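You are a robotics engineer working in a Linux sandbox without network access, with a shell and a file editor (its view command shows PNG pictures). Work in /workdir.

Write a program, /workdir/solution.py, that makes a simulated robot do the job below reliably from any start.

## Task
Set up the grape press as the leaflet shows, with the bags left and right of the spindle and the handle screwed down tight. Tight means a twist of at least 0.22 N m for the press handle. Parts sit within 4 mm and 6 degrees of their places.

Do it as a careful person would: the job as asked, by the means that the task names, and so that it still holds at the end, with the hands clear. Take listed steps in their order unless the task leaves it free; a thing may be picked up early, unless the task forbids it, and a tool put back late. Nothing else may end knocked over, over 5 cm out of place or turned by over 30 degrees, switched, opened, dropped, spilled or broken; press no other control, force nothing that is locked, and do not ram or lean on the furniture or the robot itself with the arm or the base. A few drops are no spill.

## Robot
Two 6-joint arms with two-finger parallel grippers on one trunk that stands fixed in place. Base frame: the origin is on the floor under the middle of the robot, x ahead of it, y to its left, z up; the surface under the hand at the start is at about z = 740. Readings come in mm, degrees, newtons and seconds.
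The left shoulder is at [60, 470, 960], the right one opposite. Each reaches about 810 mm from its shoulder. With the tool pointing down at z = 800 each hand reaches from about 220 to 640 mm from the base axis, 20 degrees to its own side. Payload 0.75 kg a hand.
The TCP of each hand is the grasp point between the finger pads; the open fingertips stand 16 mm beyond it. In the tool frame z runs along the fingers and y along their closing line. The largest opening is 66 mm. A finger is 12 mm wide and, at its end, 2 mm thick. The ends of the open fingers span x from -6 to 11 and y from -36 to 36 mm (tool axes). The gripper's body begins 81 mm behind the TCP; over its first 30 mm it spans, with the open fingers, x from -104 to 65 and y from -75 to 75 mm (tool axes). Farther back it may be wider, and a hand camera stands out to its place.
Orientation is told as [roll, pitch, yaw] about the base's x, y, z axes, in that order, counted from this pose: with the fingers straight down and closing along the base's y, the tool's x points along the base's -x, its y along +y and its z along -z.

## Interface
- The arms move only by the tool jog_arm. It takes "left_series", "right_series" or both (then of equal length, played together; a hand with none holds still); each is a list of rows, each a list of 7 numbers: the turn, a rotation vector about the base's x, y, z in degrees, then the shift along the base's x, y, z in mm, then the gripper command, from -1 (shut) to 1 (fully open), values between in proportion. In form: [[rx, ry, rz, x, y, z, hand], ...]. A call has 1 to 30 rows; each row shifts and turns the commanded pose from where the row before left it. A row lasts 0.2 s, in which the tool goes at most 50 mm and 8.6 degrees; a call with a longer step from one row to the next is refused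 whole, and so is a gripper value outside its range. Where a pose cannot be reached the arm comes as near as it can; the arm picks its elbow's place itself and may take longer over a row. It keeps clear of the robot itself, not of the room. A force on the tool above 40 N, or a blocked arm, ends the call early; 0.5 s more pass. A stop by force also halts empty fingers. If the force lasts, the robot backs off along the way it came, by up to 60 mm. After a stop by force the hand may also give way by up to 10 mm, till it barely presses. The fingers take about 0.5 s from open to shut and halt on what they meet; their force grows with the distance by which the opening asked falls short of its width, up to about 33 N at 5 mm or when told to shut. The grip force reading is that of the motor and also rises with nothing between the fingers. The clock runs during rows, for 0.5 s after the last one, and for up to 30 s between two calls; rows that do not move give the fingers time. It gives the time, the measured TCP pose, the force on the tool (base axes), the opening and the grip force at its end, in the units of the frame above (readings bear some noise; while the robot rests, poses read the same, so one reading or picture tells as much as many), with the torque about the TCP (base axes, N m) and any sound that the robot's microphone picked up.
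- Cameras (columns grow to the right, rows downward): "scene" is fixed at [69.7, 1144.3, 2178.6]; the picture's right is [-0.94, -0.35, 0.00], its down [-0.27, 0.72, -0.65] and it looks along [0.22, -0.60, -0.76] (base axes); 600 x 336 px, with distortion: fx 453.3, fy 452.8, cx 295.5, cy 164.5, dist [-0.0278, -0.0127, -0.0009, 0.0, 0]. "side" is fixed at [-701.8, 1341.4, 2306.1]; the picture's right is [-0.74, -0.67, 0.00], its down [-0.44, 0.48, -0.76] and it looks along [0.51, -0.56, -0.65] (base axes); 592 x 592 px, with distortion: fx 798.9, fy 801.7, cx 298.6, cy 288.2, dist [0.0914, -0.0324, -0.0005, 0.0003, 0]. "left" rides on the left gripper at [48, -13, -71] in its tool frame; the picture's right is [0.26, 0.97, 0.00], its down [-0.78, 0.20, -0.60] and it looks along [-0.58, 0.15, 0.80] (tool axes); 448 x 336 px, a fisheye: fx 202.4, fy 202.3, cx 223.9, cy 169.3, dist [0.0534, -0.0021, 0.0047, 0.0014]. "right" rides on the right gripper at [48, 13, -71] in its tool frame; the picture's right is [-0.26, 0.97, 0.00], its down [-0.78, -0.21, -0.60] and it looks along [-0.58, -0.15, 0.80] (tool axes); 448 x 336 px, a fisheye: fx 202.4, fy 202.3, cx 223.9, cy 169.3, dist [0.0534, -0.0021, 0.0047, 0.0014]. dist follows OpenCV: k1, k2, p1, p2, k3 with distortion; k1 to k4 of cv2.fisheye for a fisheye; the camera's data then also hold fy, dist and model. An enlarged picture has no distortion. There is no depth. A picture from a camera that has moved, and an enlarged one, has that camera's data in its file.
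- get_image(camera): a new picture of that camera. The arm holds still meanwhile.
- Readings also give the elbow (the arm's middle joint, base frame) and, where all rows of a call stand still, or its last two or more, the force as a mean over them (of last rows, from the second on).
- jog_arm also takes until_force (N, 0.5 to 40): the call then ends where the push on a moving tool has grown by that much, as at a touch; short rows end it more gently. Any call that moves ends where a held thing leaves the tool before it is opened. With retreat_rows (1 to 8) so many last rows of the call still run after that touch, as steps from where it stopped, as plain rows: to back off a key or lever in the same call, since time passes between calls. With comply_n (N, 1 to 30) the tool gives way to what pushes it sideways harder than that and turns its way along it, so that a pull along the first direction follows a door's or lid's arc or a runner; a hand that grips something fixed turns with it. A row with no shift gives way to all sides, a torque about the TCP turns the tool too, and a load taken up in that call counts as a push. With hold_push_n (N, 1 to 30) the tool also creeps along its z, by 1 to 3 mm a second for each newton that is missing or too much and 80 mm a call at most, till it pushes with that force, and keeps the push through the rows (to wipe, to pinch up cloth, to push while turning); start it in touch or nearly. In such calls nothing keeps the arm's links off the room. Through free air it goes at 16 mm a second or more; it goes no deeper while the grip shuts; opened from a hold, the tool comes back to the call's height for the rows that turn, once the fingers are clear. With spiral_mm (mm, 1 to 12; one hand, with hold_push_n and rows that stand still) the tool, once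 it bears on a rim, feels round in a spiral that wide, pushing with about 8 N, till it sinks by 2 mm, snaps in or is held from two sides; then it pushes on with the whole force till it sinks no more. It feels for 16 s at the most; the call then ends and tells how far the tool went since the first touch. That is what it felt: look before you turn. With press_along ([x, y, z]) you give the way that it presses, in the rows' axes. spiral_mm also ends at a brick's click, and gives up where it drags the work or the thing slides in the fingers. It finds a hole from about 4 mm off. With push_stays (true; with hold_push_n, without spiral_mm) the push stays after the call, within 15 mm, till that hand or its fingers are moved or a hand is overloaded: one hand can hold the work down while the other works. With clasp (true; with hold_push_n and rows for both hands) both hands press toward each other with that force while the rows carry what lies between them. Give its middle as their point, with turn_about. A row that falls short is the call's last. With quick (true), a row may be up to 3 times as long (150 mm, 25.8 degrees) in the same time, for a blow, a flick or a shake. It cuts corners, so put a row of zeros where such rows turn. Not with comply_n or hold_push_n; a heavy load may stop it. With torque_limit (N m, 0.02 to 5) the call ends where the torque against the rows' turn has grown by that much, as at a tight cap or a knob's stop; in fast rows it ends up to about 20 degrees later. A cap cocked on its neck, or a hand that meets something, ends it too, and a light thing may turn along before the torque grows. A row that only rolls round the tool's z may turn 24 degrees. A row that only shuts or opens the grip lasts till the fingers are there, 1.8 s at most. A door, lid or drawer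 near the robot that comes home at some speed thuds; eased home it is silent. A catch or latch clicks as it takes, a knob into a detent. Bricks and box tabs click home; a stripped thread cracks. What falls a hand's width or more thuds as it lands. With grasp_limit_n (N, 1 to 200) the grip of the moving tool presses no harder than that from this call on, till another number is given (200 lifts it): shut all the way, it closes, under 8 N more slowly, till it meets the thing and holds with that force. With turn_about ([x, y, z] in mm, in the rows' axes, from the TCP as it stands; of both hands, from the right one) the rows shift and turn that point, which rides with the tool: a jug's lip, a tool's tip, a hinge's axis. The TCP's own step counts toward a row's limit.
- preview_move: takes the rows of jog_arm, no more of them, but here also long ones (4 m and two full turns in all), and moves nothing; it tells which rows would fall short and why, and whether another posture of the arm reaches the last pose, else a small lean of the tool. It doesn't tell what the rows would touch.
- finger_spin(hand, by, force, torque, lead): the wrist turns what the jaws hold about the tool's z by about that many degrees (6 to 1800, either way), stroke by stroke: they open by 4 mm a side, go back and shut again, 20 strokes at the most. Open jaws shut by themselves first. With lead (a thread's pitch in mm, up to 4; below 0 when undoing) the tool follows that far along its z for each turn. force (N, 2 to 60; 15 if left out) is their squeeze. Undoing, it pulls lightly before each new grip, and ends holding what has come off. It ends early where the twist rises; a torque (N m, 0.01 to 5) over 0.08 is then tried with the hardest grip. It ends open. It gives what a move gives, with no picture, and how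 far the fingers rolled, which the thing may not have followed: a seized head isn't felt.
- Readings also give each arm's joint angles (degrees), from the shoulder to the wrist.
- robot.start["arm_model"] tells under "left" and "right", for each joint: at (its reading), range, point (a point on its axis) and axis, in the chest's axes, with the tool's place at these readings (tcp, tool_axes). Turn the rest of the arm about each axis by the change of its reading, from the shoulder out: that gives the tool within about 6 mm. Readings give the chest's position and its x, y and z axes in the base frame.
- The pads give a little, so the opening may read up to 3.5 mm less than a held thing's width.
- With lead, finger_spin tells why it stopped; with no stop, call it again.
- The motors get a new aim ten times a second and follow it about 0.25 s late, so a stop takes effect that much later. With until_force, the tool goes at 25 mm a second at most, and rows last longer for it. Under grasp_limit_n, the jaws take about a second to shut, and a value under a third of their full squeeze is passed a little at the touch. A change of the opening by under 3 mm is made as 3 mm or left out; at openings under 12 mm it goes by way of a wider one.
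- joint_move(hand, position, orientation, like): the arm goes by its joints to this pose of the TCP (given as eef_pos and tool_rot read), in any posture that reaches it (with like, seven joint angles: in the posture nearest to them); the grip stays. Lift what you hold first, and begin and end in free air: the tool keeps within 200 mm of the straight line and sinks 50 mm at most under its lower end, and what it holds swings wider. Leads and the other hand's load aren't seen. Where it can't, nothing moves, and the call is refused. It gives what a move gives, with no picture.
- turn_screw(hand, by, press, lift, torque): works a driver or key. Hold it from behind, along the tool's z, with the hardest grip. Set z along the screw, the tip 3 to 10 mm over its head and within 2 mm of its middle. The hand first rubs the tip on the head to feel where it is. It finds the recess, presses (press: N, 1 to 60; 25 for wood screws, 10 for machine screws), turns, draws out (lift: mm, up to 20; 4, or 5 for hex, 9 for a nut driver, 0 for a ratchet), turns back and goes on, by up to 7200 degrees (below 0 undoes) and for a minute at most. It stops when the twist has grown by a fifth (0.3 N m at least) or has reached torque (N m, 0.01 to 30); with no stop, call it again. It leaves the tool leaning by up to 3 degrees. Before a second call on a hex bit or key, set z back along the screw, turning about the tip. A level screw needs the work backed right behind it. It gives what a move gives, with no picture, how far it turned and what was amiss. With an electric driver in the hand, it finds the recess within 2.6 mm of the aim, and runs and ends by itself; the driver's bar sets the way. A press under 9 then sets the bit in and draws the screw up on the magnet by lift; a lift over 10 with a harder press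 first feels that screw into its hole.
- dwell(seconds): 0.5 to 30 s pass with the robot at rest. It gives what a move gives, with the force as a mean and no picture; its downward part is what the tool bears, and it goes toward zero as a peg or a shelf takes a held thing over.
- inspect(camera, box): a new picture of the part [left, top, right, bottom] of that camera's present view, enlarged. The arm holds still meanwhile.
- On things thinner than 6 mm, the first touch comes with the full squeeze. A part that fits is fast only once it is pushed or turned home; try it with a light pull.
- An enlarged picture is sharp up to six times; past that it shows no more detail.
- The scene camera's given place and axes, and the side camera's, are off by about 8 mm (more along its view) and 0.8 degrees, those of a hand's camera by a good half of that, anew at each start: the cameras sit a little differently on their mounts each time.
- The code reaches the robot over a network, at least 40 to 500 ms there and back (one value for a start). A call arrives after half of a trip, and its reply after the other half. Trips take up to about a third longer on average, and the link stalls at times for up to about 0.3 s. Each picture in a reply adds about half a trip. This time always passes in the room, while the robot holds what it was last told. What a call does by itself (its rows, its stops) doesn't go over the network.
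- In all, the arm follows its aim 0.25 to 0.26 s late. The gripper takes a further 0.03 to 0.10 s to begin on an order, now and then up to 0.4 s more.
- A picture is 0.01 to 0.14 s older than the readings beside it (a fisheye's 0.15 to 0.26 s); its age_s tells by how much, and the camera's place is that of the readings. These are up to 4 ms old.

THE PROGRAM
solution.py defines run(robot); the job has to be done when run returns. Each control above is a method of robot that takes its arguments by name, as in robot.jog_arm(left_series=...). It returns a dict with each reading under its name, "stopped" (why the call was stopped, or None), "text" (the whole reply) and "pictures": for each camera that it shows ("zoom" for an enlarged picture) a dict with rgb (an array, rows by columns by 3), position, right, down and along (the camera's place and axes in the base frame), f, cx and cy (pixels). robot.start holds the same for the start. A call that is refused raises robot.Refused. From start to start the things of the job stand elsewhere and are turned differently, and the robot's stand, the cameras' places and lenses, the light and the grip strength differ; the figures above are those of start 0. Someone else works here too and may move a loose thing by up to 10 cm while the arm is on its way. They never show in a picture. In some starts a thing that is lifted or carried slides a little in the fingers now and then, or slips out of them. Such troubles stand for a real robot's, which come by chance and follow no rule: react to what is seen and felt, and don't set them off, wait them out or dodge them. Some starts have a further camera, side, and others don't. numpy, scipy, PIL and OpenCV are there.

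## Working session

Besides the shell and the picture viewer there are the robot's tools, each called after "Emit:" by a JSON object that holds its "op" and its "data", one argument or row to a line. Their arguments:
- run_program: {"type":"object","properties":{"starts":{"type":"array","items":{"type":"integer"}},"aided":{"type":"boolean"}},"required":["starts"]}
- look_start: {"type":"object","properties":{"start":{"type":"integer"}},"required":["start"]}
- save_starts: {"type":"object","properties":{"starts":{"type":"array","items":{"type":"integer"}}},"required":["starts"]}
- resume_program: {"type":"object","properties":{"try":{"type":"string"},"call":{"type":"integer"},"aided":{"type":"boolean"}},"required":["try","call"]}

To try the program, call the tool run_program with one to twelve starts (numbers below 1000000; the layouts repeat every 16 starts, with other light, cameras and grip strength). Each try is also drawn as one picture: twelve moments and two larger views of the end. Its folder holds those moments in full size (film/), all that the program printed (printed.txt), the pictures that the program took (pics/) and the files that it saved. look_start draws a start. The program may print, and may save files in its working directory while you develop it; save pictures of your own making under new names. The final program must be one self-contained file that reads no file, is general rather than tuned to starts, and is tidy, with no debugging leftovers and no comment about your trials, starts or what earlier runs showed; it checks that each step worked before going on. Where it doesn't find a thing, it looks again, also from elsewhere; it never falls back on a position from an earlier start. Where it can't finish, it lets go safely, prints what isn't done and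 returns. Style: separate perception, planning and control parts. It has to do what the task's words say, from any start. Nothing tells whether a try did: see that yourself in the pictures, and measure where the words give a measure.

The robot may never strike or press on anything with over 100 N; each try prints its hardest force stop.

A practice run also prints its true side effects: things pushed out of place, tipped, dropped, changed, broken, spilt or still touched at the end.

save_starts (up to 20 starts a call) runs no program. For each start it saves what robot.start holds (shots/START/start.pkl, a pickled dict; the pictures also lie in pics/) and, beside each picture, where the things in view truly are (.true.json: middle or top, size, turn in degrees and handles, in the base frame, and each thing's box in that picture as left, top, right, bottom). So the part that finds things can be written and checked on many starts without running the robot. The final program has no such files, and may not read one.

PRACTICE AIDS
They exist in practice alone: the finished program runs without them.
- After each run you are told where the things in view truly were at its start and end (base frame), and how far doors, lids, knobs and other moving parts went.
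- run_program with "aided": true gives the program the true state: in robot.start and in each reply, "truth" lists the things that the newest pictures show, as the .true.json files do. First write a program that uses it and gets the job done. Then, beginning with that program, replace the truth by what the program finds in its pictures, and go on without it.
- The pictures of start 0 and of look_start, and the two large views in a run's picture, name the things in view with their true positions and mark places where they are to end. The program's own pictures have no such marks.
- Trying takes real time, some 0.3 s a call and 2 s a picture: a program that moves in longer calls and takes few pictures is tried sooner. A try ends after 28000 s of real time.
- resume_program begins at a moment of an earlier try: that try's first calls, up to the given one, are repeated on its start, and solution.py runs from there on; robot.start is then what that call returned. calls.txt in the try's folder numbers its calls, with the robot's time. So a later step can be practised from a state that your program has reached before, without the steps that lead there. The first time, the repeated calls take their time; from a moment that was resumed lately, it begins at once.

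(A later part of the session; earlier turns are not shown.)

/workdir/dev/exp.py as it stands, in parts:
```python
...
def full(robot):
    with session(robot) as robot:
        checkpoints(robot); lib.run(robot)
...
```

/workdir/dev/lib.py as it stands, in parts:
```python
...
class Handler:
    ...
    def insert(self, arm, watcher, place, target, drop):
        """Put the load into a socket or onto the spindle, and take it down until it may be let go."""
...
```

```bash
cd /workdir; ls; ls runs | tail -5; cat solution.py | head -30; wc -l src/*.py; cat dev/build.py
```

```text
__pycache__
dev
pics
runs
shots
solution.py
src
start0
view
043_start134
043_start135
043_start136
043_start137
043_start141
import sys; sys.path.insert(0,'/workdir/dev')
from exp import *
def tell(robot,word): return [(t['centre'],t['yaw'],t['tilt']) for t in robot.truth or [] if word in t['name']]
def tow_test(robot,a):
    c=a.cell; h=c.loose(HANDLE)[0]; tows=HANDLE.tows; HANDLE.tows=[g for g in tows if g.width<12]
    try: a.tow(HANDLE)
    except GiveUp as e: print('NOTOW',e); return
    finally: HANDLE.tows=tows
    print('TOWED',c.loose(HANDLE)[0].pose[:2,3].round(1),tell(robot,'handle'))
def drop_test(robot,a,rng):
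    c=a.cell; place=a.places_left()[0]
    for attempt in range(3):
        cand=[t for t in c.loose(STAVE) if not t.lost]
        cr=plan_carry(c.models,c.things,[cand[rng.integers(len(cand))]],leaflet_places(c.base)[9],lambda:[]) or plan_carry(c.models,c.things,cand,place,lambda:[])
        a.handler.pick(cr.thing,cr.pick); arm=c.arms[cr.pick.hand]
        arm.glide(shift(z=reachable_height(arm,arm.pose(),10,rng.uniform(15,40)))@arm.pose(),pace=14)
        arm.grip=float(np.clip(2*(arm.opening+5)/66-1,-1,1)); arm.play([arm.aim,shift(z=6)@arm.aim,shift(z=12)@arm.aim])
        arm.held_width=200; c.recover(); lost=c.things[-1]; a.find_lost(place)
        t=min(tell(robot,'stave'),key=lambda t:np.linalg.norm(lost.middle()-t[0]))
        print('DROP found',lost.middle().round(),round(angle_between(lost.pose[:3,2],UP)),'true',t)
        if lost.fallen(): break
    else: return
    others=[t for t in c.loose(STAVE) if t is not lost]; real=lib.plan_carry
    def only(models,things,cands,place,rests):
        return real(models,things,[t for t in cands if t not in others],place,rests) or print('NOPLAN') or real(models,things,cands,place,rests)
    lib.plan_carry=only
    try: a.done.append(c.persist(a.try_to_install,attempts=4)); print('INSTALLED',a.done[-1].middle().round(),a.carries,a.failures)
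    finally: lib.plan_carry=real; a.carries=a.failures=0
def run(robot):
    rng=np.random.default_rng(start_number()); H.CAP[0]=1650
   220 src/10_geometry.py
   156 src/20_robot_model.py
   235 src/30_parts.py
   221 src/40_perception.py
   172 src/45_detection.py
   354 src/50_planning.py
   268 src/60_control.py
   223 src/70_workcell.py
   261 src/75_handling.py
    95 src/77_winding.py
   165 src/80_task.py
  2370 total
import glob,sys
def source(): return ''.join(open(f).read() for f in sorted(glob.glob('/workdir/src/[0-9]*.py')))
if __name__=='__main__':
    open('/workdir/dev/lib.py','w').write(source())
    if 'final' in sys.argv: open('/workdir/solution.py','w').write(''.join(l for l in source().splitlines(True) if not l.rstrip().endswith('# DEV')))
```

```bash
cd /workdir; cat dev/exp.py; cat dev/harness.py 2>/dev/null | head -150; ls dev
```

```text
from lib import *
import lib, harness as H, traceback, time, os, re, sys, contextlib
def start_number(): return int(re.search(r'start(\d+)',os.getcwd()).group(1))
def truth(robot,word):
    print('   TRUTH',[(t['name'],t['centre'],t['yaw'],t.get('tilt')) for t in robot.truth or [] if word in t['name']])
@contextlib.contextmanager
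def session(robot,tail=2):
    """logs go to log.txt; only the last lines are printed"""
    out=sys.stdout; sys.stdout=open('log.txt','w',buffering=1)
    try: yield H.Proxy(robot)
    except Exception: traceback.print_exc(file=sys.stdout)
    finally:
        H.dump(); sys.stdout.close(); sys.stdout=out
        print(''.join(l[:160].rstrip()+'\n' for l in open('log.txt').readlines()[::-1][:tail][::-1]))
def begin(robot):
    c=Workcell(robot); c.wake(); c.calibrate_arms(); print('base',c.base[:3,3].round(1)); c.survey(); H.save('survey',robot,c); return c
def parts(robot,c,indices):
    a=Assembly(c); places=leaflet_places(c.base)
    for i in indices:
        print('==',i)
        a.install(places[i],lambda:a.rests(places[i].kind,places[i+1:]))
        H.save(f'done{i}',robot,c)
    return a
def checkpoints(robot):
    lib.CHECKPOINT=lambda name,a: H.save(name,robot,a)
def full(robot):
    with session(robot) as robot:
        checkpoints(robot); lib.run(robot)
def resume(robot,path,fix=None):
    with session(robot) as robot:
        checkpoints(robot); a=H.load(path,robot)
        if isinstance(a,Workcell):
            c=a; a=Assembly(c); a.done=[t for t in c.things if t.in_place]
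        a.carries,a.failures,a.option=0,0,None
        if not hasattr(a.cell,'vacated'): a.cell.vacated=[]
        for arm in a.cell.arms.values():
            arm.model.awkward=[]; arm.synchronised=getattr(arm,'synchronised',True)
        if fix: fix(a)
        try: a.build(); print('The press is set up.')
        except (Trouble,GiveUp) as e: print('Not done',e)
        a.cell.persist(a.withdraw)
def late(robot,run,ck,call,fix=None):
    """resume at a call after a checkpoint: the last installed thing is taken from the last fit before it"""
    def patch(a):
        u=H.U(open(f'/workdir/runs/{run}/fits.pk','rb')); u.robot=None
        a.done[-1].pose=[f for f in u.load() if f['n']<=call and f['kind'] is a.done[-1].kind][-1]['fit']
        for arm in a.cell.arms.values():
            arm.robot.n=call; arm.take_readings(robot.start); arm.aim=arm.resting_aim(); arm.synchronised=False; arm.trim[:]=0
            arm.grip=2*arm.opening/66-1
        truth(arm.robot,'bag')
        if fix: fix(a)
    resume(robot,f'{run}/{ck}',patch)
"""dev only: logging robot proxy + checkpoints"""
import pickle, os, time, numpy as np
T={}; T0=time.time(); CAP=[4400]
import lib
np.set_printoptions(suppress=True,linewidth=200)
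class Proxy:
    def __init__(s,robot,n=0): s._r=robot; s.n=n; s.Refused=robot.Refused; s.start=robot.start; s.truth=robot.start.get('truth'); s.time=0
    def __getattr__(s,name):
        f=getattr(s._r,name)
        def call(**k):
            if time.time()-T0>CAP[0]: raise RuntimeError('wall cap')
            s.n+=1; t=time.time(); r=f(**k); T.setdefault(name,[]).append(time.time()-t)
            if r.get('truth'): s.truth=r['truth']
            s.time=r.get('time_s',s.time)
            snd=[(k,v) for k,v in r.items() if 'sound' in k and v]
            if snd: print('   SOUND',s.n,snd)
            if r.get('stopped'): print('   STOPPED',s.n,r['stopped'])
            return r
        return call
class P(pickle.Pickler):
    def persistent_id(s,o):
        if isinstance(o,Proxy): return 'robot'
        if isinstance(o,lib.Kind): return [k for k,v in vars(lib).items() if v is o][0]
class U(pickle.Unpickler):
    def persistent_load(s,i): return s.robot if i=='robot' else getattr(lib,i)
def save(name,robot,obj):
    with open(name+'.ck','wb') as f: P(f).dump((robot.n,obj))
    print('checkpoint',name,'call',robot.n,'time',robot.time)
def load(path,robot=None):
    with open(path if path.startswith('/') else f'/workdir/runs/{path}.ck','rb') as f:
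        u=U(f); u.robot=robot; n,obj=u.load()
    if robot is not None: robot.n=n
    return obj
VIEWS=[]; ROBOT=[]; FITS=[]
_pic=lib.Arm.picture
def flush(keep):
    while len(VIEWS)>keep:
        d=VIEWS.pop(0); v=lib.View({k:x for k,x in d['view'].picture.items()},d['view'].pose,d['view'].screens); v.doubt=d['view'].doubt
        v.rgb=v.picture['rgb']=None; v.screens=[(s.corners.astype(np.float32),p) for s,p in v.screens]; d['view']=v
        with open('views.pk','ab') as f: P(f).dump(d)
def picture(s,*a,**k):
    v=_pic(s,*a,**k); v.n=s.robot.n; ROBOT[:]=[s.robot]; VIEWS.append(dict(n=s.robot.n,hand=s.hand,readings=s.readings.copy(),opening=s.opening,view=v)); flush(6); return v
lib.Arm.picture=picture
_bf=lib.best_fit
def best_fit(kind,pose,views,spread,frame=None,**k):
    import inspect
    f=_bf(kind,pose,views,spread,frame,**k)
    if ROBOT:
        word={'spacer':'block'}.get(kind.name,kind.name); m=lib.apply(f.pose,kind.middle)
        t=min([t for t in ROBOT[0].truth or [] if word in t['name']],key=lambda t:np.linalg.norm(m-t['centre']),default=None)
        f.truth=t and np.r_[m-t['centre'],t['tilt']]
        FITS.append(dict(by=inspect.stack()[2].function,n=ROBOT[0].n,kind=kind,pose=pose,spread=spread,frame=frame,views=[getattr(v,'n',None) for v in views],fit=f.pose,share=f.share,truth=t))
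    return f
def _wrap(kind,pose,views,spread,frame=None,widenings=(1,2,4)): return best_fit(kind,pose,views,spread,frame,widenings=widenings)
lib.best_fit=_wrap
def views(run,only=None):
    import glob,cv2
    out=[]; files=iter(sorted((p for p in glob.glob(f'/workdir/runs/{run}/pics/*.png') if '/000_' not in p),key=lambda p:int(os.path.basename(p).split('_')[0])))
    with open(f'/workdir/runs/{run}/views.pk','rb') as f:
        while f.peek(1):
            u=U(f); u.robot=None; d=u.load(); v=d['view']; name=next(files)
            if only is not None and d['n'] not in only: continue
            v.rgb=v.picture['rgb']=cv2.imread(name)[:,:,::-1].copy()
            v.screens=[(lib.Solid(c),p) for c,p in v.screens]; out.append(d)
    return out
lib.Arm.interrupted=False; lib.Thing.lost=False
def dump():
    import resource
    pickle.dump(lib.LOG,open('glides.pk','wb')); flush(0); P(open('fits.pk','wb')).dump(FITS)
    print('wall',round(time.time()-T0),'cpu',round(time.process_time()),'MB',resource.getrusage(0).ru_maxrss//1024,{k:(len(v),round(sum(v))) for k,v in T.items()})
__pycache__
bagfits.py
basefit.py
build.py
calcam.py
cam.py
ctl.py
ed.py
edge.py
exp.py
fallback_036.py
geo1.pkl
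geo1.py
harness.py
kcal.py
kcal2.py
kin.py
layouts.json
lib.py
look.py
mont.py
moved_mc.py
offline.py
plan_all.py
plot.py
pr.sh
shape.py
show.py
survey_eval.py
surveys.py
vis.py
```

```bash
cd /workdir; python3 dev/build.py; cat > solution.py <<'E'
import sys; sys.path.insert(0,'/workdir/dev')
from exp import *
def run(robot): full(robot)
E
df -h /workdir | tail -1; du -sh runs
```

```text
/dev/vda        252G   11G   71G  14% /
8.9G	runs
```

Emit:
{"op": "run_program", "data": {
  "starts": [144,145,146,147,148,150,151,152,153,156,158,159],
  "aided": true
}}

```text
start 144: the program ran to its end; ended at 2033 s after 1390 calls; force stops 0; side effects: none; picture: runs/044_start144/film.png
truly, at the start (base frame, mm): oak stave middle [365.0, 394.0, 803.0], turned -98.0 degrees; oak stave middle [359.0, 350.0, 803.0], turned -98.0 degrees; oak stave middle [353.0, 307.0, 803.0], turned -98.0 degrees; oak stave middle [346.0, 263.0, 803.0], turned -98.0 degrees; oak stave middle [444.0, 383.0, 803.0], turned -98.0 degrees; oak stave middle [438.0, 339.0, 803.0], turned -98.0 degrees; oak stave middle [432.0, 295.0, 803.0], turned -98.0 degrees; oak stave middle [426.0, 252.0, 803.0], turned -98.0 degrees; iron hoop middle [693.0, -330.0, 751.0], turned 89.0 degrees; grape bag middle [441.0, -168.0, 775.0], turned -67.0 degrees; grape bag middle [603.0, -175.0, 775.0], turned 83.0 degrees; pressing board middle [421.0, -392.0, 755.0], turned -180.0 degrees; spacer block middle [649.0, 244.0, 752.0], turned 40.0 degrees; spacer block middle [545.0, 233.0, 752.0], turned -142.0 degrees; thrust washer middle [612.0, 401.0, 744.0], turned -2.0 degrees; press handle middle [329.0, -53.0, 753.0], turned -107.0 degrees
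truly, at the end (base frame, mm): oak stave middle [577.0, 50.0, 837.0], turned 0.0 degrees; oak stave middle [443.0, 50.0, 837.0], turned 0.0 degrees; oak stave middle [510.0, 117.0, 837.0], turned 90.0 degrees; oak stave middle [510.0, -17.0, 837.0], turned 90.0 degrees; oak stave middle [463.0, 98.0, 837.0], turned 135.0 degrees; oak stave middle [463.0, 3.0, 837.0], turned -135.0 degrees; oak stave middle [558.0, 97.0, 837.0], turned -135.0 degrees; oak stave middle [558.0, 2.0, 837.0], turned -45.0 degrees; iron hoop middle [509.0, 50.0, 886.0], turned 135.0 degrees; grape bag middle [509.0, 21.0, 815.0], turned -91.0 degrees; grape bag middle [510.0, 79.0, 815.0], turned 90.0 degrees; pressing board middle [509.0, 50.0, 865.0], turned 134.0 degrees; spacer block middle [511.0, 51.0, 916.0], turned -7.0 degrees; spacer block middle [510.0, 50.0, 892.0], turned -100.0 degrees; thrust washer middle [510.0, 51.0, 932.0], turned 10.0 degrees; press handle middle [510.0, 50.0, 950.0], turned -70.0 degrees
The press is set up.
wall 2895 cpu 169 MB 341 {'jog_arm': (719, 1779), 'joint_move': (5, 4), 'preview_move': (110, 113), 'dwell': (217, 265), 'get_image': (18, 26), 'inspect': (321,

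start 145: the program ran to its end; ended at 1884 s after 1337 calls; force stops 0; side effects: none; picture: runs/044_start145/film.png
truly, at the start (base frame, mm): oak stave middle [392.0, 286.0, 803.0], turned -92.0 degrees; oak stave middle [390.0, 242.0, 803.0], turned -92.0 degrees; oak stave middle [389.0, 198.0, 803.0], turned -92.0 degrees; oak stave middle [387.0, 154.0, 803.0], turned -92.0 degrees; oak stave middle [471.0, 283.0, 803.0], turned -92.0 degrees; oak stave middle [470.0, 239.0, 803.0], turned -92.0 degrees; oak stave middle [469.0, 195.0, 803.0], turned -92.0 degrees; oak stave middle [467.0, 151.0, 803.0], turned -92.0 degrees; iron hoop middle [725.0, -402.0, 751.0], turned 172.0 degrees; grape bag middle [354.0, -190.0, 775.0], turned -178.0 degrees; grape bag middle [598.0, -249.0, 775.0], turned 102.0 degrees; pressing board middle [514.0, -387.0, 755.0], turned 119.0 degrees; spacer block middle [637.0, 177.0, 752.0], turned 138.0 degrees; spacer block middle [600.0, 324.0, 752.0], turned -142.0 degrees; thrust washer middle [403.0, 398.0, 744.0], turned 90.0 degrees; press handle middle [368.0, 7.0, 753.0], turned -105.0 degrees
truly, at the end (base frame, mm): oak stave middle [560.0, 17.0, 837.0], turned 90.0 degrees; oak stave middle [513.0, -3.0, 837.0], turned 135.0 degrees; oak stave middle [607.0, -2.0, 837.0], turned -135.0 degrees; oak stave middle [627.0, -50.0, 837.0], turned 180.0 degrees; oak stave middle [493.0, -49.0, 837.0], turned 179.0 degrees; oak stave middle [513.0, -97.0, 837.0], turned -135.0 degrees; oak stave middle [560.0, -117.0, 837.0], turned 90.0 degrees; oak stave middle [607.0, -97.0, 837.0], turned 135.0 degrees; iron hoop middle [560.0, -51.0, 886.0], turned -136.0 degrees; grape bag middle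 [561.0, -18.0, 815.0], turned 89.0 degrees; grape bag middle [561.0, -79.0, 815.0], turned -91.0 degrees; pressing board middle [559.0, -49.0, 865.0], turned 67.0 degrees; spacer block middle [560.0, -49.0, 916.0], turned 109.0 degrees; spacer block middle [559.0, -49.0, 892.0], turned 141.0 degrees; thrust washer middle [560.0, -49.0, 932.0], turned 146.0 degrees; press handle middle [560.0, -50.0, 950.0], turned 165.0 degrees
The press is set up.
wall 2898 cpu 150 MB 343 {'jog_arm': (687, 1900), 'joint_move': (4, 5), 'preview_move': (105, 99), 'dwell': (210, 247), 'get_image': (19, 26), 'inspect': (312,

start 146: the program ran to its end; ended at 2334 s after 1326 calls; force stops 0; side effects: none; picture: runs/044_start146/film.png
truly, at the start (base frame, mm): oak stave middle [365.0, 275.0, 803.0], turned -98.0 degrees; oak stave middle [359.0, 232.0, 803.0], turned -98.0 degrees; oak stave middle [353.0, 188.0, 803.0], turned -98.0 degrees; oak stave middle [348.0, 144.0, 803.0], turned -98.0 degrees; oak stave middle [445.0, 264.0, 803.0], turned -98.0 degrees; oak stave middle [439.0, 221.0, 803.0], turned -98.0 degrees; oak stave middle [433.0, 177.0, 803.0], turned -98.0 degrees; oak stave middle [427.0, 134.0, 803.0], turned -98.0 degrees; iron hoop middle [657.0, -430.0, 751.0], turned 70.0 degrees; grape bag middle [418.0, -217.0, 775.0], turned 78.0 degrees; grape bag middle [612.0, -249.0, 775.0], turned -57.0 degrees; pressing board middle [424.0, -408.0, 755.0], turned 94.0 degrees; spacer block middle [574.0, 308.0, 752.0], turned -57.0 degrees; spacer block middle [614.0, 202.0, 752.0], turned -167.0 degrees; thrust washer middle [689.0, 348.0, 744.0], turned -7.0 degrees; press handle middle [318.0, -135.0, 753.0], turned -93.0 degrees
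truly, at the end (base frame, mm): oak stave middle [557.0, -97.0, 837.0], turned -45.0 degrees; oak stave middle [577.0, -50.0, 837.0], turned 0.0 degrees; oak stave middle [510.0, 17.0, 837.0], turned 90.0 degrees; oak stave middle [557.0, -2.0, 837.0], turned -135.0 degrees; oak stave middle [443.0, -49.0, 837.0], turned 0.0 degrees; oak stave middle [463.0, -2.0, 837.0], turned 135.0 degrees; oak stave middle [463.0, -97.0, 837.0], turned -135.0 degrees; oak stave middle [510.0, -117.0, 837.0], turned -90.0 degrees; iron hoop middle [511.0, -50.0, 886.0], turned 135.0 degrees; grape bag middle [511.0, -18.0, 815.0], turned 89.0 degrees; grape bag middle [507.0, -79.0, 815.0], turned -89.0 degrees; pressing board middle [510.0, -51.0, 865.0], turned 31.0 degrees; spacer block middle [509.0, -49.0, 892.0], turned -42.0 degrees; spacer block middle [510.0, -50.0, 916.0], turned -155.0 degrees; thrust washer middle [510.0, -49.0, 932.0], turned -13.0 degrees; press handle middle [510.0, -50.0, 950.0], turned -13.0 degrees
The press is set up.
wall 3088 cpu 125 MB 342 {'jog_arm': (679, 1918), 'joint_move': (4, 4), 'preview_move': (105, 123), 'dwell': (208, 305), 'get_image': (18, 30), 'inspect': (312,

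start 147: the program ran to its end; ended at 1841 s after 1320 calls; force stops 0; side effects: none; picture: runs/044_start147/film.png
truly, at the start (base frame, mm): oak stave middle [449.0, 324.0, 803.0], turned -110.0 degrees; oak stave middle [434.0, 283.0, 803.0], turned -110.0 degrees; oak stave middle [419.0, 242.0, 803.0], turned -110.0 degrees; oak stave middle [404.0, 200.0, 803.0], turned -110.0 degrees; oak stave middle [524.0, 297.0, 803.0], turned -110.0 degrees; oak stave middle [509.0, 256.0, 803.0], turned -110.0 degrees; oak stave middle [495.0, 215.0, 803.0], turned -110.0 degrees; oak stave middle [480.0, 173.0, 803.0], turned -110.0 degrees; iron hoop middle [613.0, -365.0, 751.0], turned 67.0 degrees; grape bag middle [407.0, -260.0, 775.0], turned 139.0 degrees; grape bag middle [617.0, -200.0, 775.0], turned -102.0 degrees; pressing board middle [419.0, -460.0, 755.0], turned 103.0 degrees; spacer block middle [636.0, 239.0, 752.0], turned -120.0 degrees; spacer block middle [426.0, 465.0, 752.0], turned -48.0 degrees; thrust washer middle [645.0, 379.0, 744.0], turned 27.0 degrees; press handle middle [375.0, -54.0, 753.0], turned 84.0 degrees
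truly, at the end (base frame, mm): oak stave middle [627.0, 0.0, 837.0], turned 0.0 degrees; oak stave middle [560.0, 66.0, 837.0], turned 90.0 degrees; oak stave middle [606.0, -48.0, 837.0], turned -45.0 degrees; oak stave middle [560.0, -68.0, 837.0], turned -90.0 degrees; oak stave middle [493.0, 0.0, 837.0], turned 179.0 degrees; oak stave middle [513.0, 48.0, 837.0], turned 135.0 degrees; oak stave middle [512.0, -47.0, 837.0], turned -135.0 degrees; oak stave middle [607.0, 47.0, 837.0], turned -135.0 degrees; iron hoop middle [559.0, -1.0, 886.0], turned 135.0 degrees; grape bag middle [558.0, 30.0, 815.0], turned 89.0 degrees; grape bag middle [561.0, -31.0, 815.0], turned -91.0 degrees; pressing board middle [559.0, -1.0, 865.0], turned 41.0 degrees; spacer block middle [559.0, 0.0, 916.0], turned -123.0 degrees; spacer block middle [560.0, 1.0, 892.0], turned 177.0 degrees; thrust washer middle [559.0, 0.0, 932.0], turned 25.0 degrees; press handle middle [560.0, 0.0, 950.0], turned 6.0 degrees
The press is set up.
wall 2723 cpu 174 MB 346 {'jog_arm': (673, 1693), 'joint_move': (6, 4), 'preview_move': (109, 110), 'dwell': (209, 224), 'get_image': (22, 29), 'inspect': (301,

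start 148: the program ran to its end; ended at 2040 s after 1412 calls; force stops 0; side effects: none; picture: runs/044_start148/film.png
truly, at the start (base frame, mm): oak stave middle [431.0, 292.0, 803.0], turned -105.0 degrees; oak stave middle [419.0, 249.0, 803.0], turned -105.0 degrees; oak stave middle [408.0, 207.0, 803.0], turned -105.0 degrees; oak stave middle [396.0, 164.0, 803.0], turned -105.0 degrees; oak stave middle [508.0, 271.0, 803.0], turned -105.0 degrees; oak stave middle [496.0, 229.0, 803.0], turned -105.0 degrees; oak stave middle [485.0, 186.0, 803.0], turned -105.0 degrees; oak stave middle [474.0, 144.0, 803.0], turned -105.0 degrees; iron hoop middle [596.0, -409.0, 751.0], turned 67.0 degrees; grape bag middle [417.0, -245.0, 775.0], turned -115.0 degrees; grape bag middle [578.0, -196.0, 775.0], turned -91.0 degrees; pressing board middle [393.0, -379.0, 755.0], turned 92.0 degrees; spacer block middle [610.0, 167.0, 752.0], turned 66.0 degrees; spacer block middle [384.0, 383.0, 752.0], turned -34.0 degrees; thrust washer middle [661.0, 400.0, 744.0], turned 94.0 degrees; press handle middle [364.0, 4.0, 753.0], turned -79.0 degrees
truly, at the end (base frame, mm): oak stave middle [493.0, -50.0, 837.0], turned 180.0 degrees; oak stave middle [513.0, -97.0, 837.0], turned -135.0 degrees; oak stave middle [607.0, -2.0, 837.0], turned -135.0 degrees; oak stave middle [627.0, -50.0, 837.0], turned -180.0 degrees; oak stave middle [513.0, -3.0, 837.0], turned 135.0 degrees; oak stave middle [560.0, 17.0, 837.0], turned -90.0 degrees; oak stave middle [560.0, -115.0, 838.0], turned -90.0 degrees; oak stave middle [607.0, -97.0, 837.0], turned -45.0 degrees; iron hoop middle [561.0, -51.0, 886.0], turned 135.0 degrees; grape bag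 middle [559.0, -18.0, 815.0], turned 90.0 degrees; grape bag middle [560.0, -79.0, 815.0], turned -90.0 degrees; pressing board middle [560.0, -50.0, 865.0], turned 19.0 degrees; spacer block middle [559.0, -49.0, 916.0], turned 94.0 degrees; spacer block middle [560.0, -50.0, 892.0], turned 26.0 degrees; thrust washer middle [560.0, -50.0, 932.0], turned 1.0 degrees; press handle middle [560.0, -50.0, 950.0], turned -159.0 degrees
The press is set up.
wall 2986 cpu 125 MB 344 {'jog_arm': (723, 1882), 'joint_move': (4, 3), 'preview_move': (107, 95), 'dwell': (222, 283), 'get_image': (18, 25), 'inspect': (338,

start 150: the program ran to its end; ended at 2636 s after 1389 calls; force stops 0; side effects: none; picture: runs/044_start150/film.png
truly, at the start (base frame, mm): oak stave middle [399.0, 322.0, 803.0], turned -74.0 degrees; oak stave middle [411.0, 280.0, 803.0], turned -74.0 degrees; oak stave middle [423.0, 238.0, 803.0], turned -74.0 degrees; oak stave middle [436.0, 195.0, 803.0], turned -74.0 degrees; oak stave middle [476.0, 344.0, 803.0], turned -74.0 degrees; oak stave middle [488.0, 302.0, 803.0], turned -74.0 degrees; oak stave middle [500.0, 260.0, 803.0], turned -74.0 degrees; oak stave middle [512.0, 217.0, 803.0], turned -74.0 degrees; iron hoop middle [696.0, -322.0, 751.0], turned -169.0 degrees; grape bag middle [526.0, -248.0, 775.0], turned -157.0 degrees; grape bag middle [637.0, -156.0, 775.0], turned 91.0 degrees; pressing board middle [482.0, -430.0, 755.0], turned -108.0 degrees; spacer block middle [541.0, 442.0, 752.0], turned -177.0 degrees; spacer block middle [759.0, 335.0, 752.0], turned -153.0 degrees; thrust washer middle [657.0, 191.0, 744.0], turned -31.0 degrees; press handle middle [382.0, -64.0, 753.0], turned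 -100.0 degrees
truly, at the end (base frame, mm): oak stave middle [492.0, 1.0, 837.0], turned -1.0 degrees; oak stave middle [512.0, 47.0, 837.0], turned 134.0 degrees; oak stave middle [561.0, 66.0, 837.0], turned 89.0 degrees; oak stave middle [607.0, 46.0, 837.0], turned -136.0 degrees; oak stave middle [626.0, -2.0, 837.0], turned -1.0 degrees; oak stave middle [511.0, -48.0, 837.0], turned -136.0 degrees; oak stave middle [557.0, -68.0, 837.0], turned 90.0 degrees; oak stave middle [605.0, -49.0, 837.0], turned 134.0 degrees; iron hoop middle [558.0, 0.0, 886.0], turned -135.0 degrees; grape bag middle [560.0, 30.0, 815.0], turned 89.0 degrees; grape bag middle [559.0, -31.0, 815.0], turned -90.0 degrees; pressing board middle [558.0, -1.0, 865.0], turned -152.0 degrees; spacer block middle [558.0, 0.0, 892.0], turned -132.0 degrees; spacer block middle [558.0, 0.0, 916.0], turned 160.0 degrees; thrust washer middle [559.0, 0.0, 932.0], turned -81.0 degrees; press handle middle [559.0, -1.0, 950.0], turned -175.0 degrees
The press is set up.
wall 3769 cpu 183 MB 343 {'jog_arm': (742, 2401), 'joint_move': (2, 2), 'preview_move': (102, 163), 'dwell': (209, 330), 'get_image': (18, 32), 'inspect': (316,

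start 151: the program ran to its end; ended at 2175 s after 1543 calls; force stops 0; side effects: none; picture: runs/044_start151/film.png
truly, at the start (base frame, mm): oak stave middle [421.0, 269.0, 803.0], turned -88.0 degrees; oak stave middle [423.0, 225.0, 803.0], turned -88.0 degrees; oak stave middle [424.0, 181.0, 803.0], turned -88.0 degrees; oak stave middle [425.0, 137.0, 803.0], turned -88.0 degrees; oak stave middle [501.0, 272.0, 803.0], turned -88.0 degrees; oak stave middle [503.0, 228.0, 803.0], turned -88.0 degrees; oak stave middle [504.0, 184.0, 803.0], turned -88.0 degrees; oak stave middle [505.0, 140.0, 803.0], turned -88.0 degrees; iron hoop middle [682.0, -533.0, 751.0], turned 8.0 degrees; grape bag middle [494.0, -293.0, 775.0], turned -168.0 degrees; grape bag middle [654.0, -280.0, 775.0], turned -63.0 degrees; pressing board middle [464.0, -514.0, 755.0], turned -111.0 degrees; spacer block middle [599.0, 67.0, 752.0], turned 81.0 degrees; spacer block middle [625.0, 176.0, 752.0], turned 4.0 degrees; thrust washer middle [371.0, 65.0, 744.0], turned 22.0 degrees; press handle middle [384.0, -218.0, 753.0], turned -79.0 degrees
truly, at the end (base frame, mm): oak stave middle [494.0, -100.0, 837.0], turned 0.0 degrees; oak stave middle [560.0, -33.0, 837.0], turned -90.0 degrees; oak stave middle [608.0, -53.0, 837.0], turned -135.0 degrees; oak stave middle [627.0, -100.0, 837.0], turned 180.0 degrees; oak stave middle [513.0, -53.0, 837.0], turned -45.0 degrees; oak stave middle [608.0, -148.0, 837.0], turned -45.0 degrees; oak stave middle [514.0, -148.0, 837.0], turned -135.0 degrees; oak stave middle [561.0, -167.0, 837.0], turned -90.0 degrees; iron hoop middle [561.0, -101.0, 886.0], turned 45.0 degrees; grape bag middle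 [560.0, -69.0, 815.0], turned 90.0 degrees; grape bag middle [561.0, -130.0, 815.0], turned -90.0 degrees; pressing board middle [560.0, -101.0, 865.0], turned -141.0 degrees; spacer block middle [560.0, -100.0, 916.0], turned 23.0 degrees; spacer block middle [560.0, -100.0, 892.0], turned -54.0 degrees; thrust washer middle [560.0, -100.0, 932.0], turned 19.0 degrees; press handle middle [561.0, -100.0, 950.0], turned -173.0 degrees
The press is set up.
wall 3106 cpu 136 MB 343 {'jog_arm': (813, 2018), 'joint_move': (6, 6), 'preview_move': (114, 96), 'dwell': (236, 286), 'get_image': (19, 27), 'inspect': (355,

start 152: the program ran to its end; ended at 1958 s after 1348 calls; force stops 0; side effects: none; picture: runs/044_start152/film.png
truly, at the start (base frame, mm): oak stave middle [477.0, 205.0, 803.0], turned -91.0 degrees; oak stave middle [476.0, 161.0, 803.0], turned -91.0 degrees; oak stave middle [476.0, 117.0, 803.0], turned -91.0 degrees; oak stave middle [475.0, 73.0, 803.0], turned -91.0 degrees; oak stave middle [557.0, 204.0, 803.0], turned -91.0 degrees; oak stave middle [556.0, 160.0, 803.0], turned -91.0 degrees; oak stave middle [556.0, 116.0, 803.0], turned -91.0 degrees; oak stave middle [555.0, 72.0, 803.0], turned -91.0 degrees; iron hoop middle [630.0, -452.0, 751.0], turned -138.0 degrees; grape bag middle [349.0, -374.0, 775.0], turned 174.0 degrees; grape bag middle [508.0, -252.0, 775.0], turned -86.0 degrees; pressing board middle [398.0, -540.0, 755.0], turned -15.0 degrees; spacer block middle [690.0, 223.0, 752.0], turned -59.0 degrees; spacer block middle [592.0, 390.0, 752.0], turned -40.0 degrees; thrust washer middle [543.0, 310.0, 744.0], turned -38.0 degrees; press handle middle [320.0, -57.0, 753.0], turned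 -79.0 degrees
truly, at the end (base frame, mm): oak stave middle [510.0, -33.0, 837.0], turned -90.0 degrees; oak stave middle [510.0, -167.0, 837.0], turned 90.0 degrees; oak stave middle [557.0, -147.0, 837.0], turned 135.0 degrees; oak stave middle [577.0, -100.0, 837.0], turned 0.0 degrees; oak stave middle [443.0, -100.0, 837.0], turned 180.0 degrees; oak stave middle [462.0, -53.0, 837.0], turned 135.0 degrees; oak stave middle [464.0, -146.0, 838.0], turned -135.0 degrees; oak stave middle [558.0, -53.0, 837.0], turned -135.0 degrees; iron hoop middle [509.0, -101.0, 886.0], turned -90.0 degrees; grape bag middle [511.0, -70.0, 815.0], turned 90.0 degrees; grape bag middle [510.0, -129.0, 815.0], turned -91.0 degrees; pressing board middle [509.0, -100.0, 865.0], turned -62.0 degrees; spacer block middle [509.0, -99.0, 916.0], turned -73.0 degrees; spacer block middle [509.0, -99.0, 892.0], turned -131.0 degrees; thrust washer middle [509.0, -99.0, 932.0], turned -38.0 degrees; press handle middle [510.0, -100.0, 950.0], turned -159.0 degrees
The press is set up.
wall 2914 cpu 135 MB 342 {'jog_arm': (682, 1847), 'joint_move': (4, 3), 'preview_move': (109, 100), 'dwell': (214, 266), 'get_image': (19, 27), 'inspect': (320,

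start 153: the program ran to its end; ended at 1875 s after 1412 calls; force stops 0; side effects: none; picture: runs/044_start153/film.png
truly, at the start (base frame, mm): oak stave middle [338.0, 201.0, 803.0], turned -91.0 degrees; oak stave middle [337.0, 157.0, 803.0], turned -91.0 degrees; oak stave middle [335.0, 113.0, 803.0], turned -91.0 degrees; oak stave middle [334.0, 69.0, 803.0], turned -91.0 degrees; oak stave middle [418.0, 199.0, 803.0], turned -91.0 degrees; oak stave middle [417.0, 155.0, 803.0], turned -91.0 degrees; oak stave middle [415.0, 111.0, 803.0], turned -91.0 degrees; oak stave middle [414.0, 67.0, 803.0], turned -91.0 degrees; iron hoop middle [612.0, -571.0, 751.0], turned -156.0 degrees; grape bag middle [433.0, -377.0, 775.0], turned 127.0 degrees; grape bag middle [545.0, -377.0, 775.0], turned -16.0 degrees; pressing board middle [406.0, -519.0, 755.0], turned -78.0 degrees; spacer block middle [625.0, 249.0, 752.0], turned 61.0 degrees; spacer block middle [400.0, 281.0, 752.0], turned -90.0 degrees; thrust washer middle [559.0, 107.0, 744.0], turned -54.0 degrees; press handle middle [311.0, -102.0, 753.0], turned 99.0 degrees
truly, at the end (base frame, mm): oak stave middle [444.0, -151.0, 838.0], turned 180.0 degrees; oak stave middle [510.0, -217.0, 837.0], turned -90.0 degrees; oak stave middle [558.0, -103.0, 837.0], turned -135.0 degrees; oak stave middle [577.0, -150.0, 837.0], turned 0.0 degrees; oak stave middle [463.0, -102.0, 837.0], turned -45.0 degrees; oak stave middle [463.0, -198.0, 837.0], turned -135.0 degrees; oak stave middle [510.0, -83.0, 837.0], turned -90.0 degrees; oak stave middle [557.0, -197.0, 837.0], turned -45.0 degrees; iron hoop middle [509.0, -149.0, 886.0], turned -135.0 degrees; grape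 bag middle [510.0, -180.0, 815.0], turned -89.0 degrees; grape bag middle [511.0, -119.0, 815.0], turned 91.0 degrees; pressing board middle [510.0, -150.0, 865.0], turned -106.0 degrees; spacer block middle [510.0, -150.0, 916.0], turned 27.0 degrees; spacer block middle [510.0, -149.0, 892.0], turned -168.0 degrees; thrust washer middle [510.0, -149.0, 932.0], turned -151.0 degrees; press handle middle [510.0, -150.0, 950.0], turned 7.0 degrees
The press is set up.
wall 2712 cpu 117 MB 327 {'jog_arm': (728, 1753), 'joint_move': (4, 3), 'preview_move': (116, 80), 'dwell': (219, 239), 'get_image': (19, 26), 'inspect': (326,

start 156: the program ran to its end; ended at 1901 s after 1403 calls; force stops 0; side effects: none; picture: runs/044_start156/film.png
truly, at the start (base frame, mm): oak stave middle [353.0, 163.0, 803.0], turned -93.0 degrees; oak stave middle [350.0, 119.0, 803.0], turned -93.0 degrees; oak stave middle [348.0, 75.0, 803.0], turned -93.0 degrees; oak stave middle [345.0, 31.0, 803.0], turned -93.0 degrees; oak stave middle [432.0, 159.0, 803.0], turned -93.0 degrees; oak stave middle [430.0, 115.0, 803.0], turned -93.0 degrees; oak stave middle [428.0, 71.0, 803.0], turned -93.0 degrees; oak stave middle [425.0, 27.0, 803.0], turned -93.0 degrees; iron hoop middle [574.0, -584.0, 751.0], turned -22.0 degrees; grape bag middle [443.0, -300.0, 775.0], turned -85.0 degrees; grape bag middle [528.0, -400.0, 775.0], turned 79.0 degrees; pressing board middle [370.0, -534.0, 755.0], turned -161.0 degrees; spacer block middle [642.0, 243.0, 752.0], turned 17.0 degrees; spacer block middle [560.0, 205.0, 752.0], turned 50.0 degrees; thrust washer middle [592.0, 92.0, 744.0], turned -56.0 degrees; press handle middle [320.0, -175.0, 753.0],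 turned 83.0 degrees
truly, at the end (base frame, mm): oak stave middle [443.0, -150.0, 837.0], turned 180.0 degrees; oak stave middle [510.0, -217.0, 837.0], turned -90.0 degrees; oak stave middle [557.0, -103.0, 837.0], turned -135.0 degrees; oak stave middle [577.0, -150.0, 837.0], turned 0.0 degrees; oak stave middle [463.0, -103.0, 837.0], turned -45.0 degrees; oak stave middle [464.0, -196.0, 838.0], turned -135.0 degrees; oak stave middle [510.0, -83.0, 837.0], turned -90.0 degrees; oak stave middle [558.0, -197.0, 837.0], turned -45.0 degrees; iron hoop middle [510.0, -150.0, 886.0], turned 90.0 degrees; grape bag middle [511.0, -118.0, 815.0], turned 87.0 degrees; grape bag middle [509.0, -180.0, 815.0], turned -90.0 degrees; pressing board middle [509.0, -151.0, 865.0], turned 109.0 degrees; spacer block middle [509.0, -150.0, 916.0], turned 29.0 degrees; spacer block middle [509.0, -149.0, 892.0], turned 108.0 degrees; thrust washer middle [511.0, -149.0, 932.0], turned -35.0 degrees; press handle middle [510.0, -150.0, 950.0], turned 152.0 degrees
The press is set up.
wall 2699 cpu 128 MB 331 {'jog_arm': (723, 1775), 'joint_move': (8, 6), 'preview_move': (119, 83), 'dwell': (218, 237), 'get_image': (19, 26), 'inspect': (316,

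start 158: the program ran to its end; ended at 2083 s after 1359 calls; force stops 0; side effects: none; picture: runs/044_start158/film.png
truly, at the start (base frame, mm): oak stave middle [328.0, 401.0, 803.0], turned -86.0 degrees; oak stave middle [331.0, 357.0, 803.0], turned -86.0 degrees; oak stave middle [334.0, 313.0, 803.0], turned -86.0 degrees; oak stave middle [337.0, 270.0, 803.0], turned -86.0 degrees; oak stave middle [408.0, 407.0, 803.0], turned -86.0 degrees; oak stave middle [411.0, 363.0, 803.0], turned -86.0 degrees; oak stave middle [414.0, 319.0, 803.0], turned -86.0 degrees; oak stave middle [417.0, 275.0, 803.0], turned -86.0 degrees; iron hoop middle [562.0, -320.0, 751.0], turned -180.0 degrees; grape bag middle [391.0, -96.0, 775.0], turned 89.0 degrees; grape bag middle [607.0, -132.0, 775.0], turned 32.0 degrees; pressing board middle [358.0, -321.0, 755.0], turned 95.0 degrees; spacer block middle [554.0, 400.0, 752.0], turned 15.0 degrees; spacer block middle [557.0, 238.0, 752.0], turned 168.0 degrees; thrust washer middle [652.0, 334.0, 744.0], turned 50.0 degrees; press handle middle [332.0, 57.0, 753.0], turned -88.0 degrees
truly, at the end (base frame, mm): oak stave middle [444.0, 51.0, 837.0], turned 0.0 degrees; oak stave middle [510.0, -17.0, 837.0], turned 90.0 degrees; oak stave middle [463.0, 98.0, 837.0], turned 135.0 degrees; oak stave middle [510.0, 117.0, 837.0], turned 90.0 degrees; oak stave middle [577.0, 50.0, 837.0], turned 0.0 degrees; oak stave middle [463.0, 3.0, 837.0], turned -135.0 degrees; oak stave middle [558.0, 97.0, 837.0], turned -135.0 degrees; oak stave middle [557.0, 3.0, 837.0], turned -45.0 degrees; iron hoop middle [509.0, 51.0, 886.0], turned 180.0 degrees; grape bag middle [509.0, 81.0,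 815.0], turned 89.0 degrees; grape bag middle [511.0, 20.0, 815.0], turned -90.0 degrees; pressing board middle [510.0, 49.0, 865.0], turned 33.0 degrees; spacer block middle [509.0, 51.0, 892.0], turned -80.0 degrees; spacer block middle [510.0, 50.0, 916.0], turned 97.0 degrees; thrust washer middle [510.0, 51.0, 932.0], turned 30.0 degrees; press handle middle [510.0, 50.0, 950.0], turned -104.0 degrees
The press is set up.
wall 2973 cpu 182 MB 321 {'jog_arm': (712, 1842), 'joint_move': (6, 4), 'preview_move': (109, 128), 'dwell': (209, 256), 'get_image': (20, 31), 'inspect': (303,

start 159: the program ran to its end; ended at 2076 s after 1469 calls; force stops 0; side effects: none; picture: runs/044_start159/film.png
truly, at the start (base frame, mm): oak stave middle [488.0, 219.0, 803.0], turned -86.0 degrees; oak stave middle [491.0, 175.0, 803.0], turned -86.0 degrees; oak stave middle [494.0, 131.0, 803.0], turned -86.0 degrees; oak stave middle [497.0, 87.0, 803.0], turned -86.0 degrees; oak stave middle [568.0, 224.0, 803.0], turned -86.0 degrees; oak stave middle [571.0, 180.0, 803.0], turned -86.0 degrees; oak stave middle [574.0, 136.0, 803.0], turned -86.0 degrees; oak stave middle [577.0, 92.0, 803.0], turned -86.0 degrees; iron hoop middle [726.0, -470.0, 751.0], turned 20.0 degrees; grape bag middle [442.0, -331.0, 775.0], turned -130.0 degrees; grape bag middle [658.0, -293.0, 775.0], turned -139.0 degrees; pressing board middle [468.0, -482.0, 755.0], turned -132.0 degrees; spacer block middle [444.0, 318.0, 752.0], turned 116.0 degrees; spacer block middle [675.0, 371.0, 752.0], turned -12.0 degrees; thrust washer middle [744.0, 246.0, 744.0], turned 151.0 degrees; press handle middle [332.0, -139.0, 753.0], turned -123.0 degrees
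truly, at the end (base frame, mm): oak stave middle [513.0, -147.0, 837.0], turned -135.0 degrees; oak stave middle [560.0, -33.0, 837.0], turned -90.0 degrees; oak stave middle [608.0, -52.0, 837.0], turned -135.0 degrees; oak stave middle [627.0, -100.0, 837.0], turned 180.0 degrees; oak stave middle [493.0, -100.0, 837.0], turned 180.0 degrees; oak stave middle [607.0, -147.0, 837.0], turned -45.0 degrees; oak stave middle [513.0, -53.0, 837.0], turned 135.0 degrees; oak stave middle [560.0, -165.0, 838.0], turned 90.0 degrees; iron hoop middle [560.0, -100.0, 886.0], turned 45.0 degrees; grape bag middle [559.0, -70.0, 815.0], turned 89.0 degrees; grape bag middle [560.0, -131.0, 815.0], turned -91.0 degrees; pressing board middle [559.0, -100.0, 865.0], turned -161.0 degrees; spacer block middle [559.0, -100.0, 892.0], turned 109.0 degrees; spacer block middle [559.0, -100.0, 916.0], turned 30.0 degrees; thrust washer middle [560.0, -100.0, 932.0], turned 87.0 degrees; press handle middle [560.0, -100.0, 950.0], turned -15.0 degrees
The press is set up.
wall 3083 cpu 146 MB 340 {'jog_arm': (751, 1968), 'joint_move': (2, 3), 'preview_move': (116, 114), 'dwell': (230, 281), 'get_image': (18, 25), 'inspect': (352,
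```

```bash
cd /workdir; for d in runs/044_*; do echo "== $d"; grep -E "Trouble|PREVIEW|STOPPED|SYNC|Not done|Error|tight|SOUND" $d/log.txt | cut -c1-170 | head -12; done; ls runs/044_start144
```

```text
== runs/044_start144
Trouble: the bag has slid in the fingers.
Trouble: the right hand is held up by something.
The handle is tight: it took a twist of 0.50 N m.
== runs/044_start145
   STOPPED 977 stopped in row 6 (left hand): the held thing left the tool; the commanded pose is now the measured one
Trouble: the left arm stopped in row 6 (left hand): the held thing left the tool; the commanded pose is now the measured one.
The handle is tight: it took a twist of 0.47 N m.
== runs/044_start146
Trouble: the stave has slid in the fingers.
The handle is tight: it took a twist of 0.59 N m.
== runs/044_start147
Trouble: the bag is not where it was.
Trouble: the stave is not where it was.
The handle is tight: it took a twist of 0.47 N m.
== runs/044_start148
Trouble: the stave has slid in the fingers.
The handle is tight: it took a twist of 0.60 N m.
== runs/044_start150
The handle is tight: it took a twist of 0.50 N m.
== runs/044_start151
Trouble: the bag is not where it was.
Trouble: the right hand is held up by something.
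The handle is tight: it took a twist of 0.42 N m.
== runs/044_start152
   STOPPED 886 stopped in row 5 (right hand): the held thing left the tool; the commanded pose is now the measured one
Trouble: the right arm stopped in row 5 (right hand): the held thing left the tool; the commanded pose is now the measured one.
The handle is tight: it took a twist of 0.58 N m.
== runs/044_start153
   STOPPED 251 stopped in row 5 (right hand): the held thing left the tool; the commanded pose is now the measured one
Trouble: the right arm stopped in row 5 (right hand): the held thing left the tool; the commanded pose is now the measured one.
The handle is tight: it took a twist of 0.43 N m.
== runs/044_start156
Trouble: the bag is not where it was.
Trouble: the right hand is held up by something.
Trouble: the stave has slid in the fingers.
The handle is tight: it took a twist of 0.43 N m.
== runs/044_start158
   STOPPED 320 stopped in row 6 (left hand): the held thing left the tool; the commanded pose is now the measured one
Trouble: the left arm stopped in row 6 (left hand): the held thing left the tool; the commanded pose is now the measured one.
Trouble: the spacer is not where it was.
The handle is tight: it took a twist of 0.44 N m.
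== runs/044_start159
The handle is tight: it took a twist of 0.57 N m.
calls.txt
done0.ck
done1.ck
done10.ck
done11.ck
done12.ck
done13.ck
done14.ck
done15.ck
done2.ck
done3.ck
done4.ck
done5.ck
done6.ck
done7.ck
done8.ck
done9.ck
film
film.png
fits.pk
glides.pk
log.txt
pics
printed.txt
solution.py
survey.ck
views.pk
```

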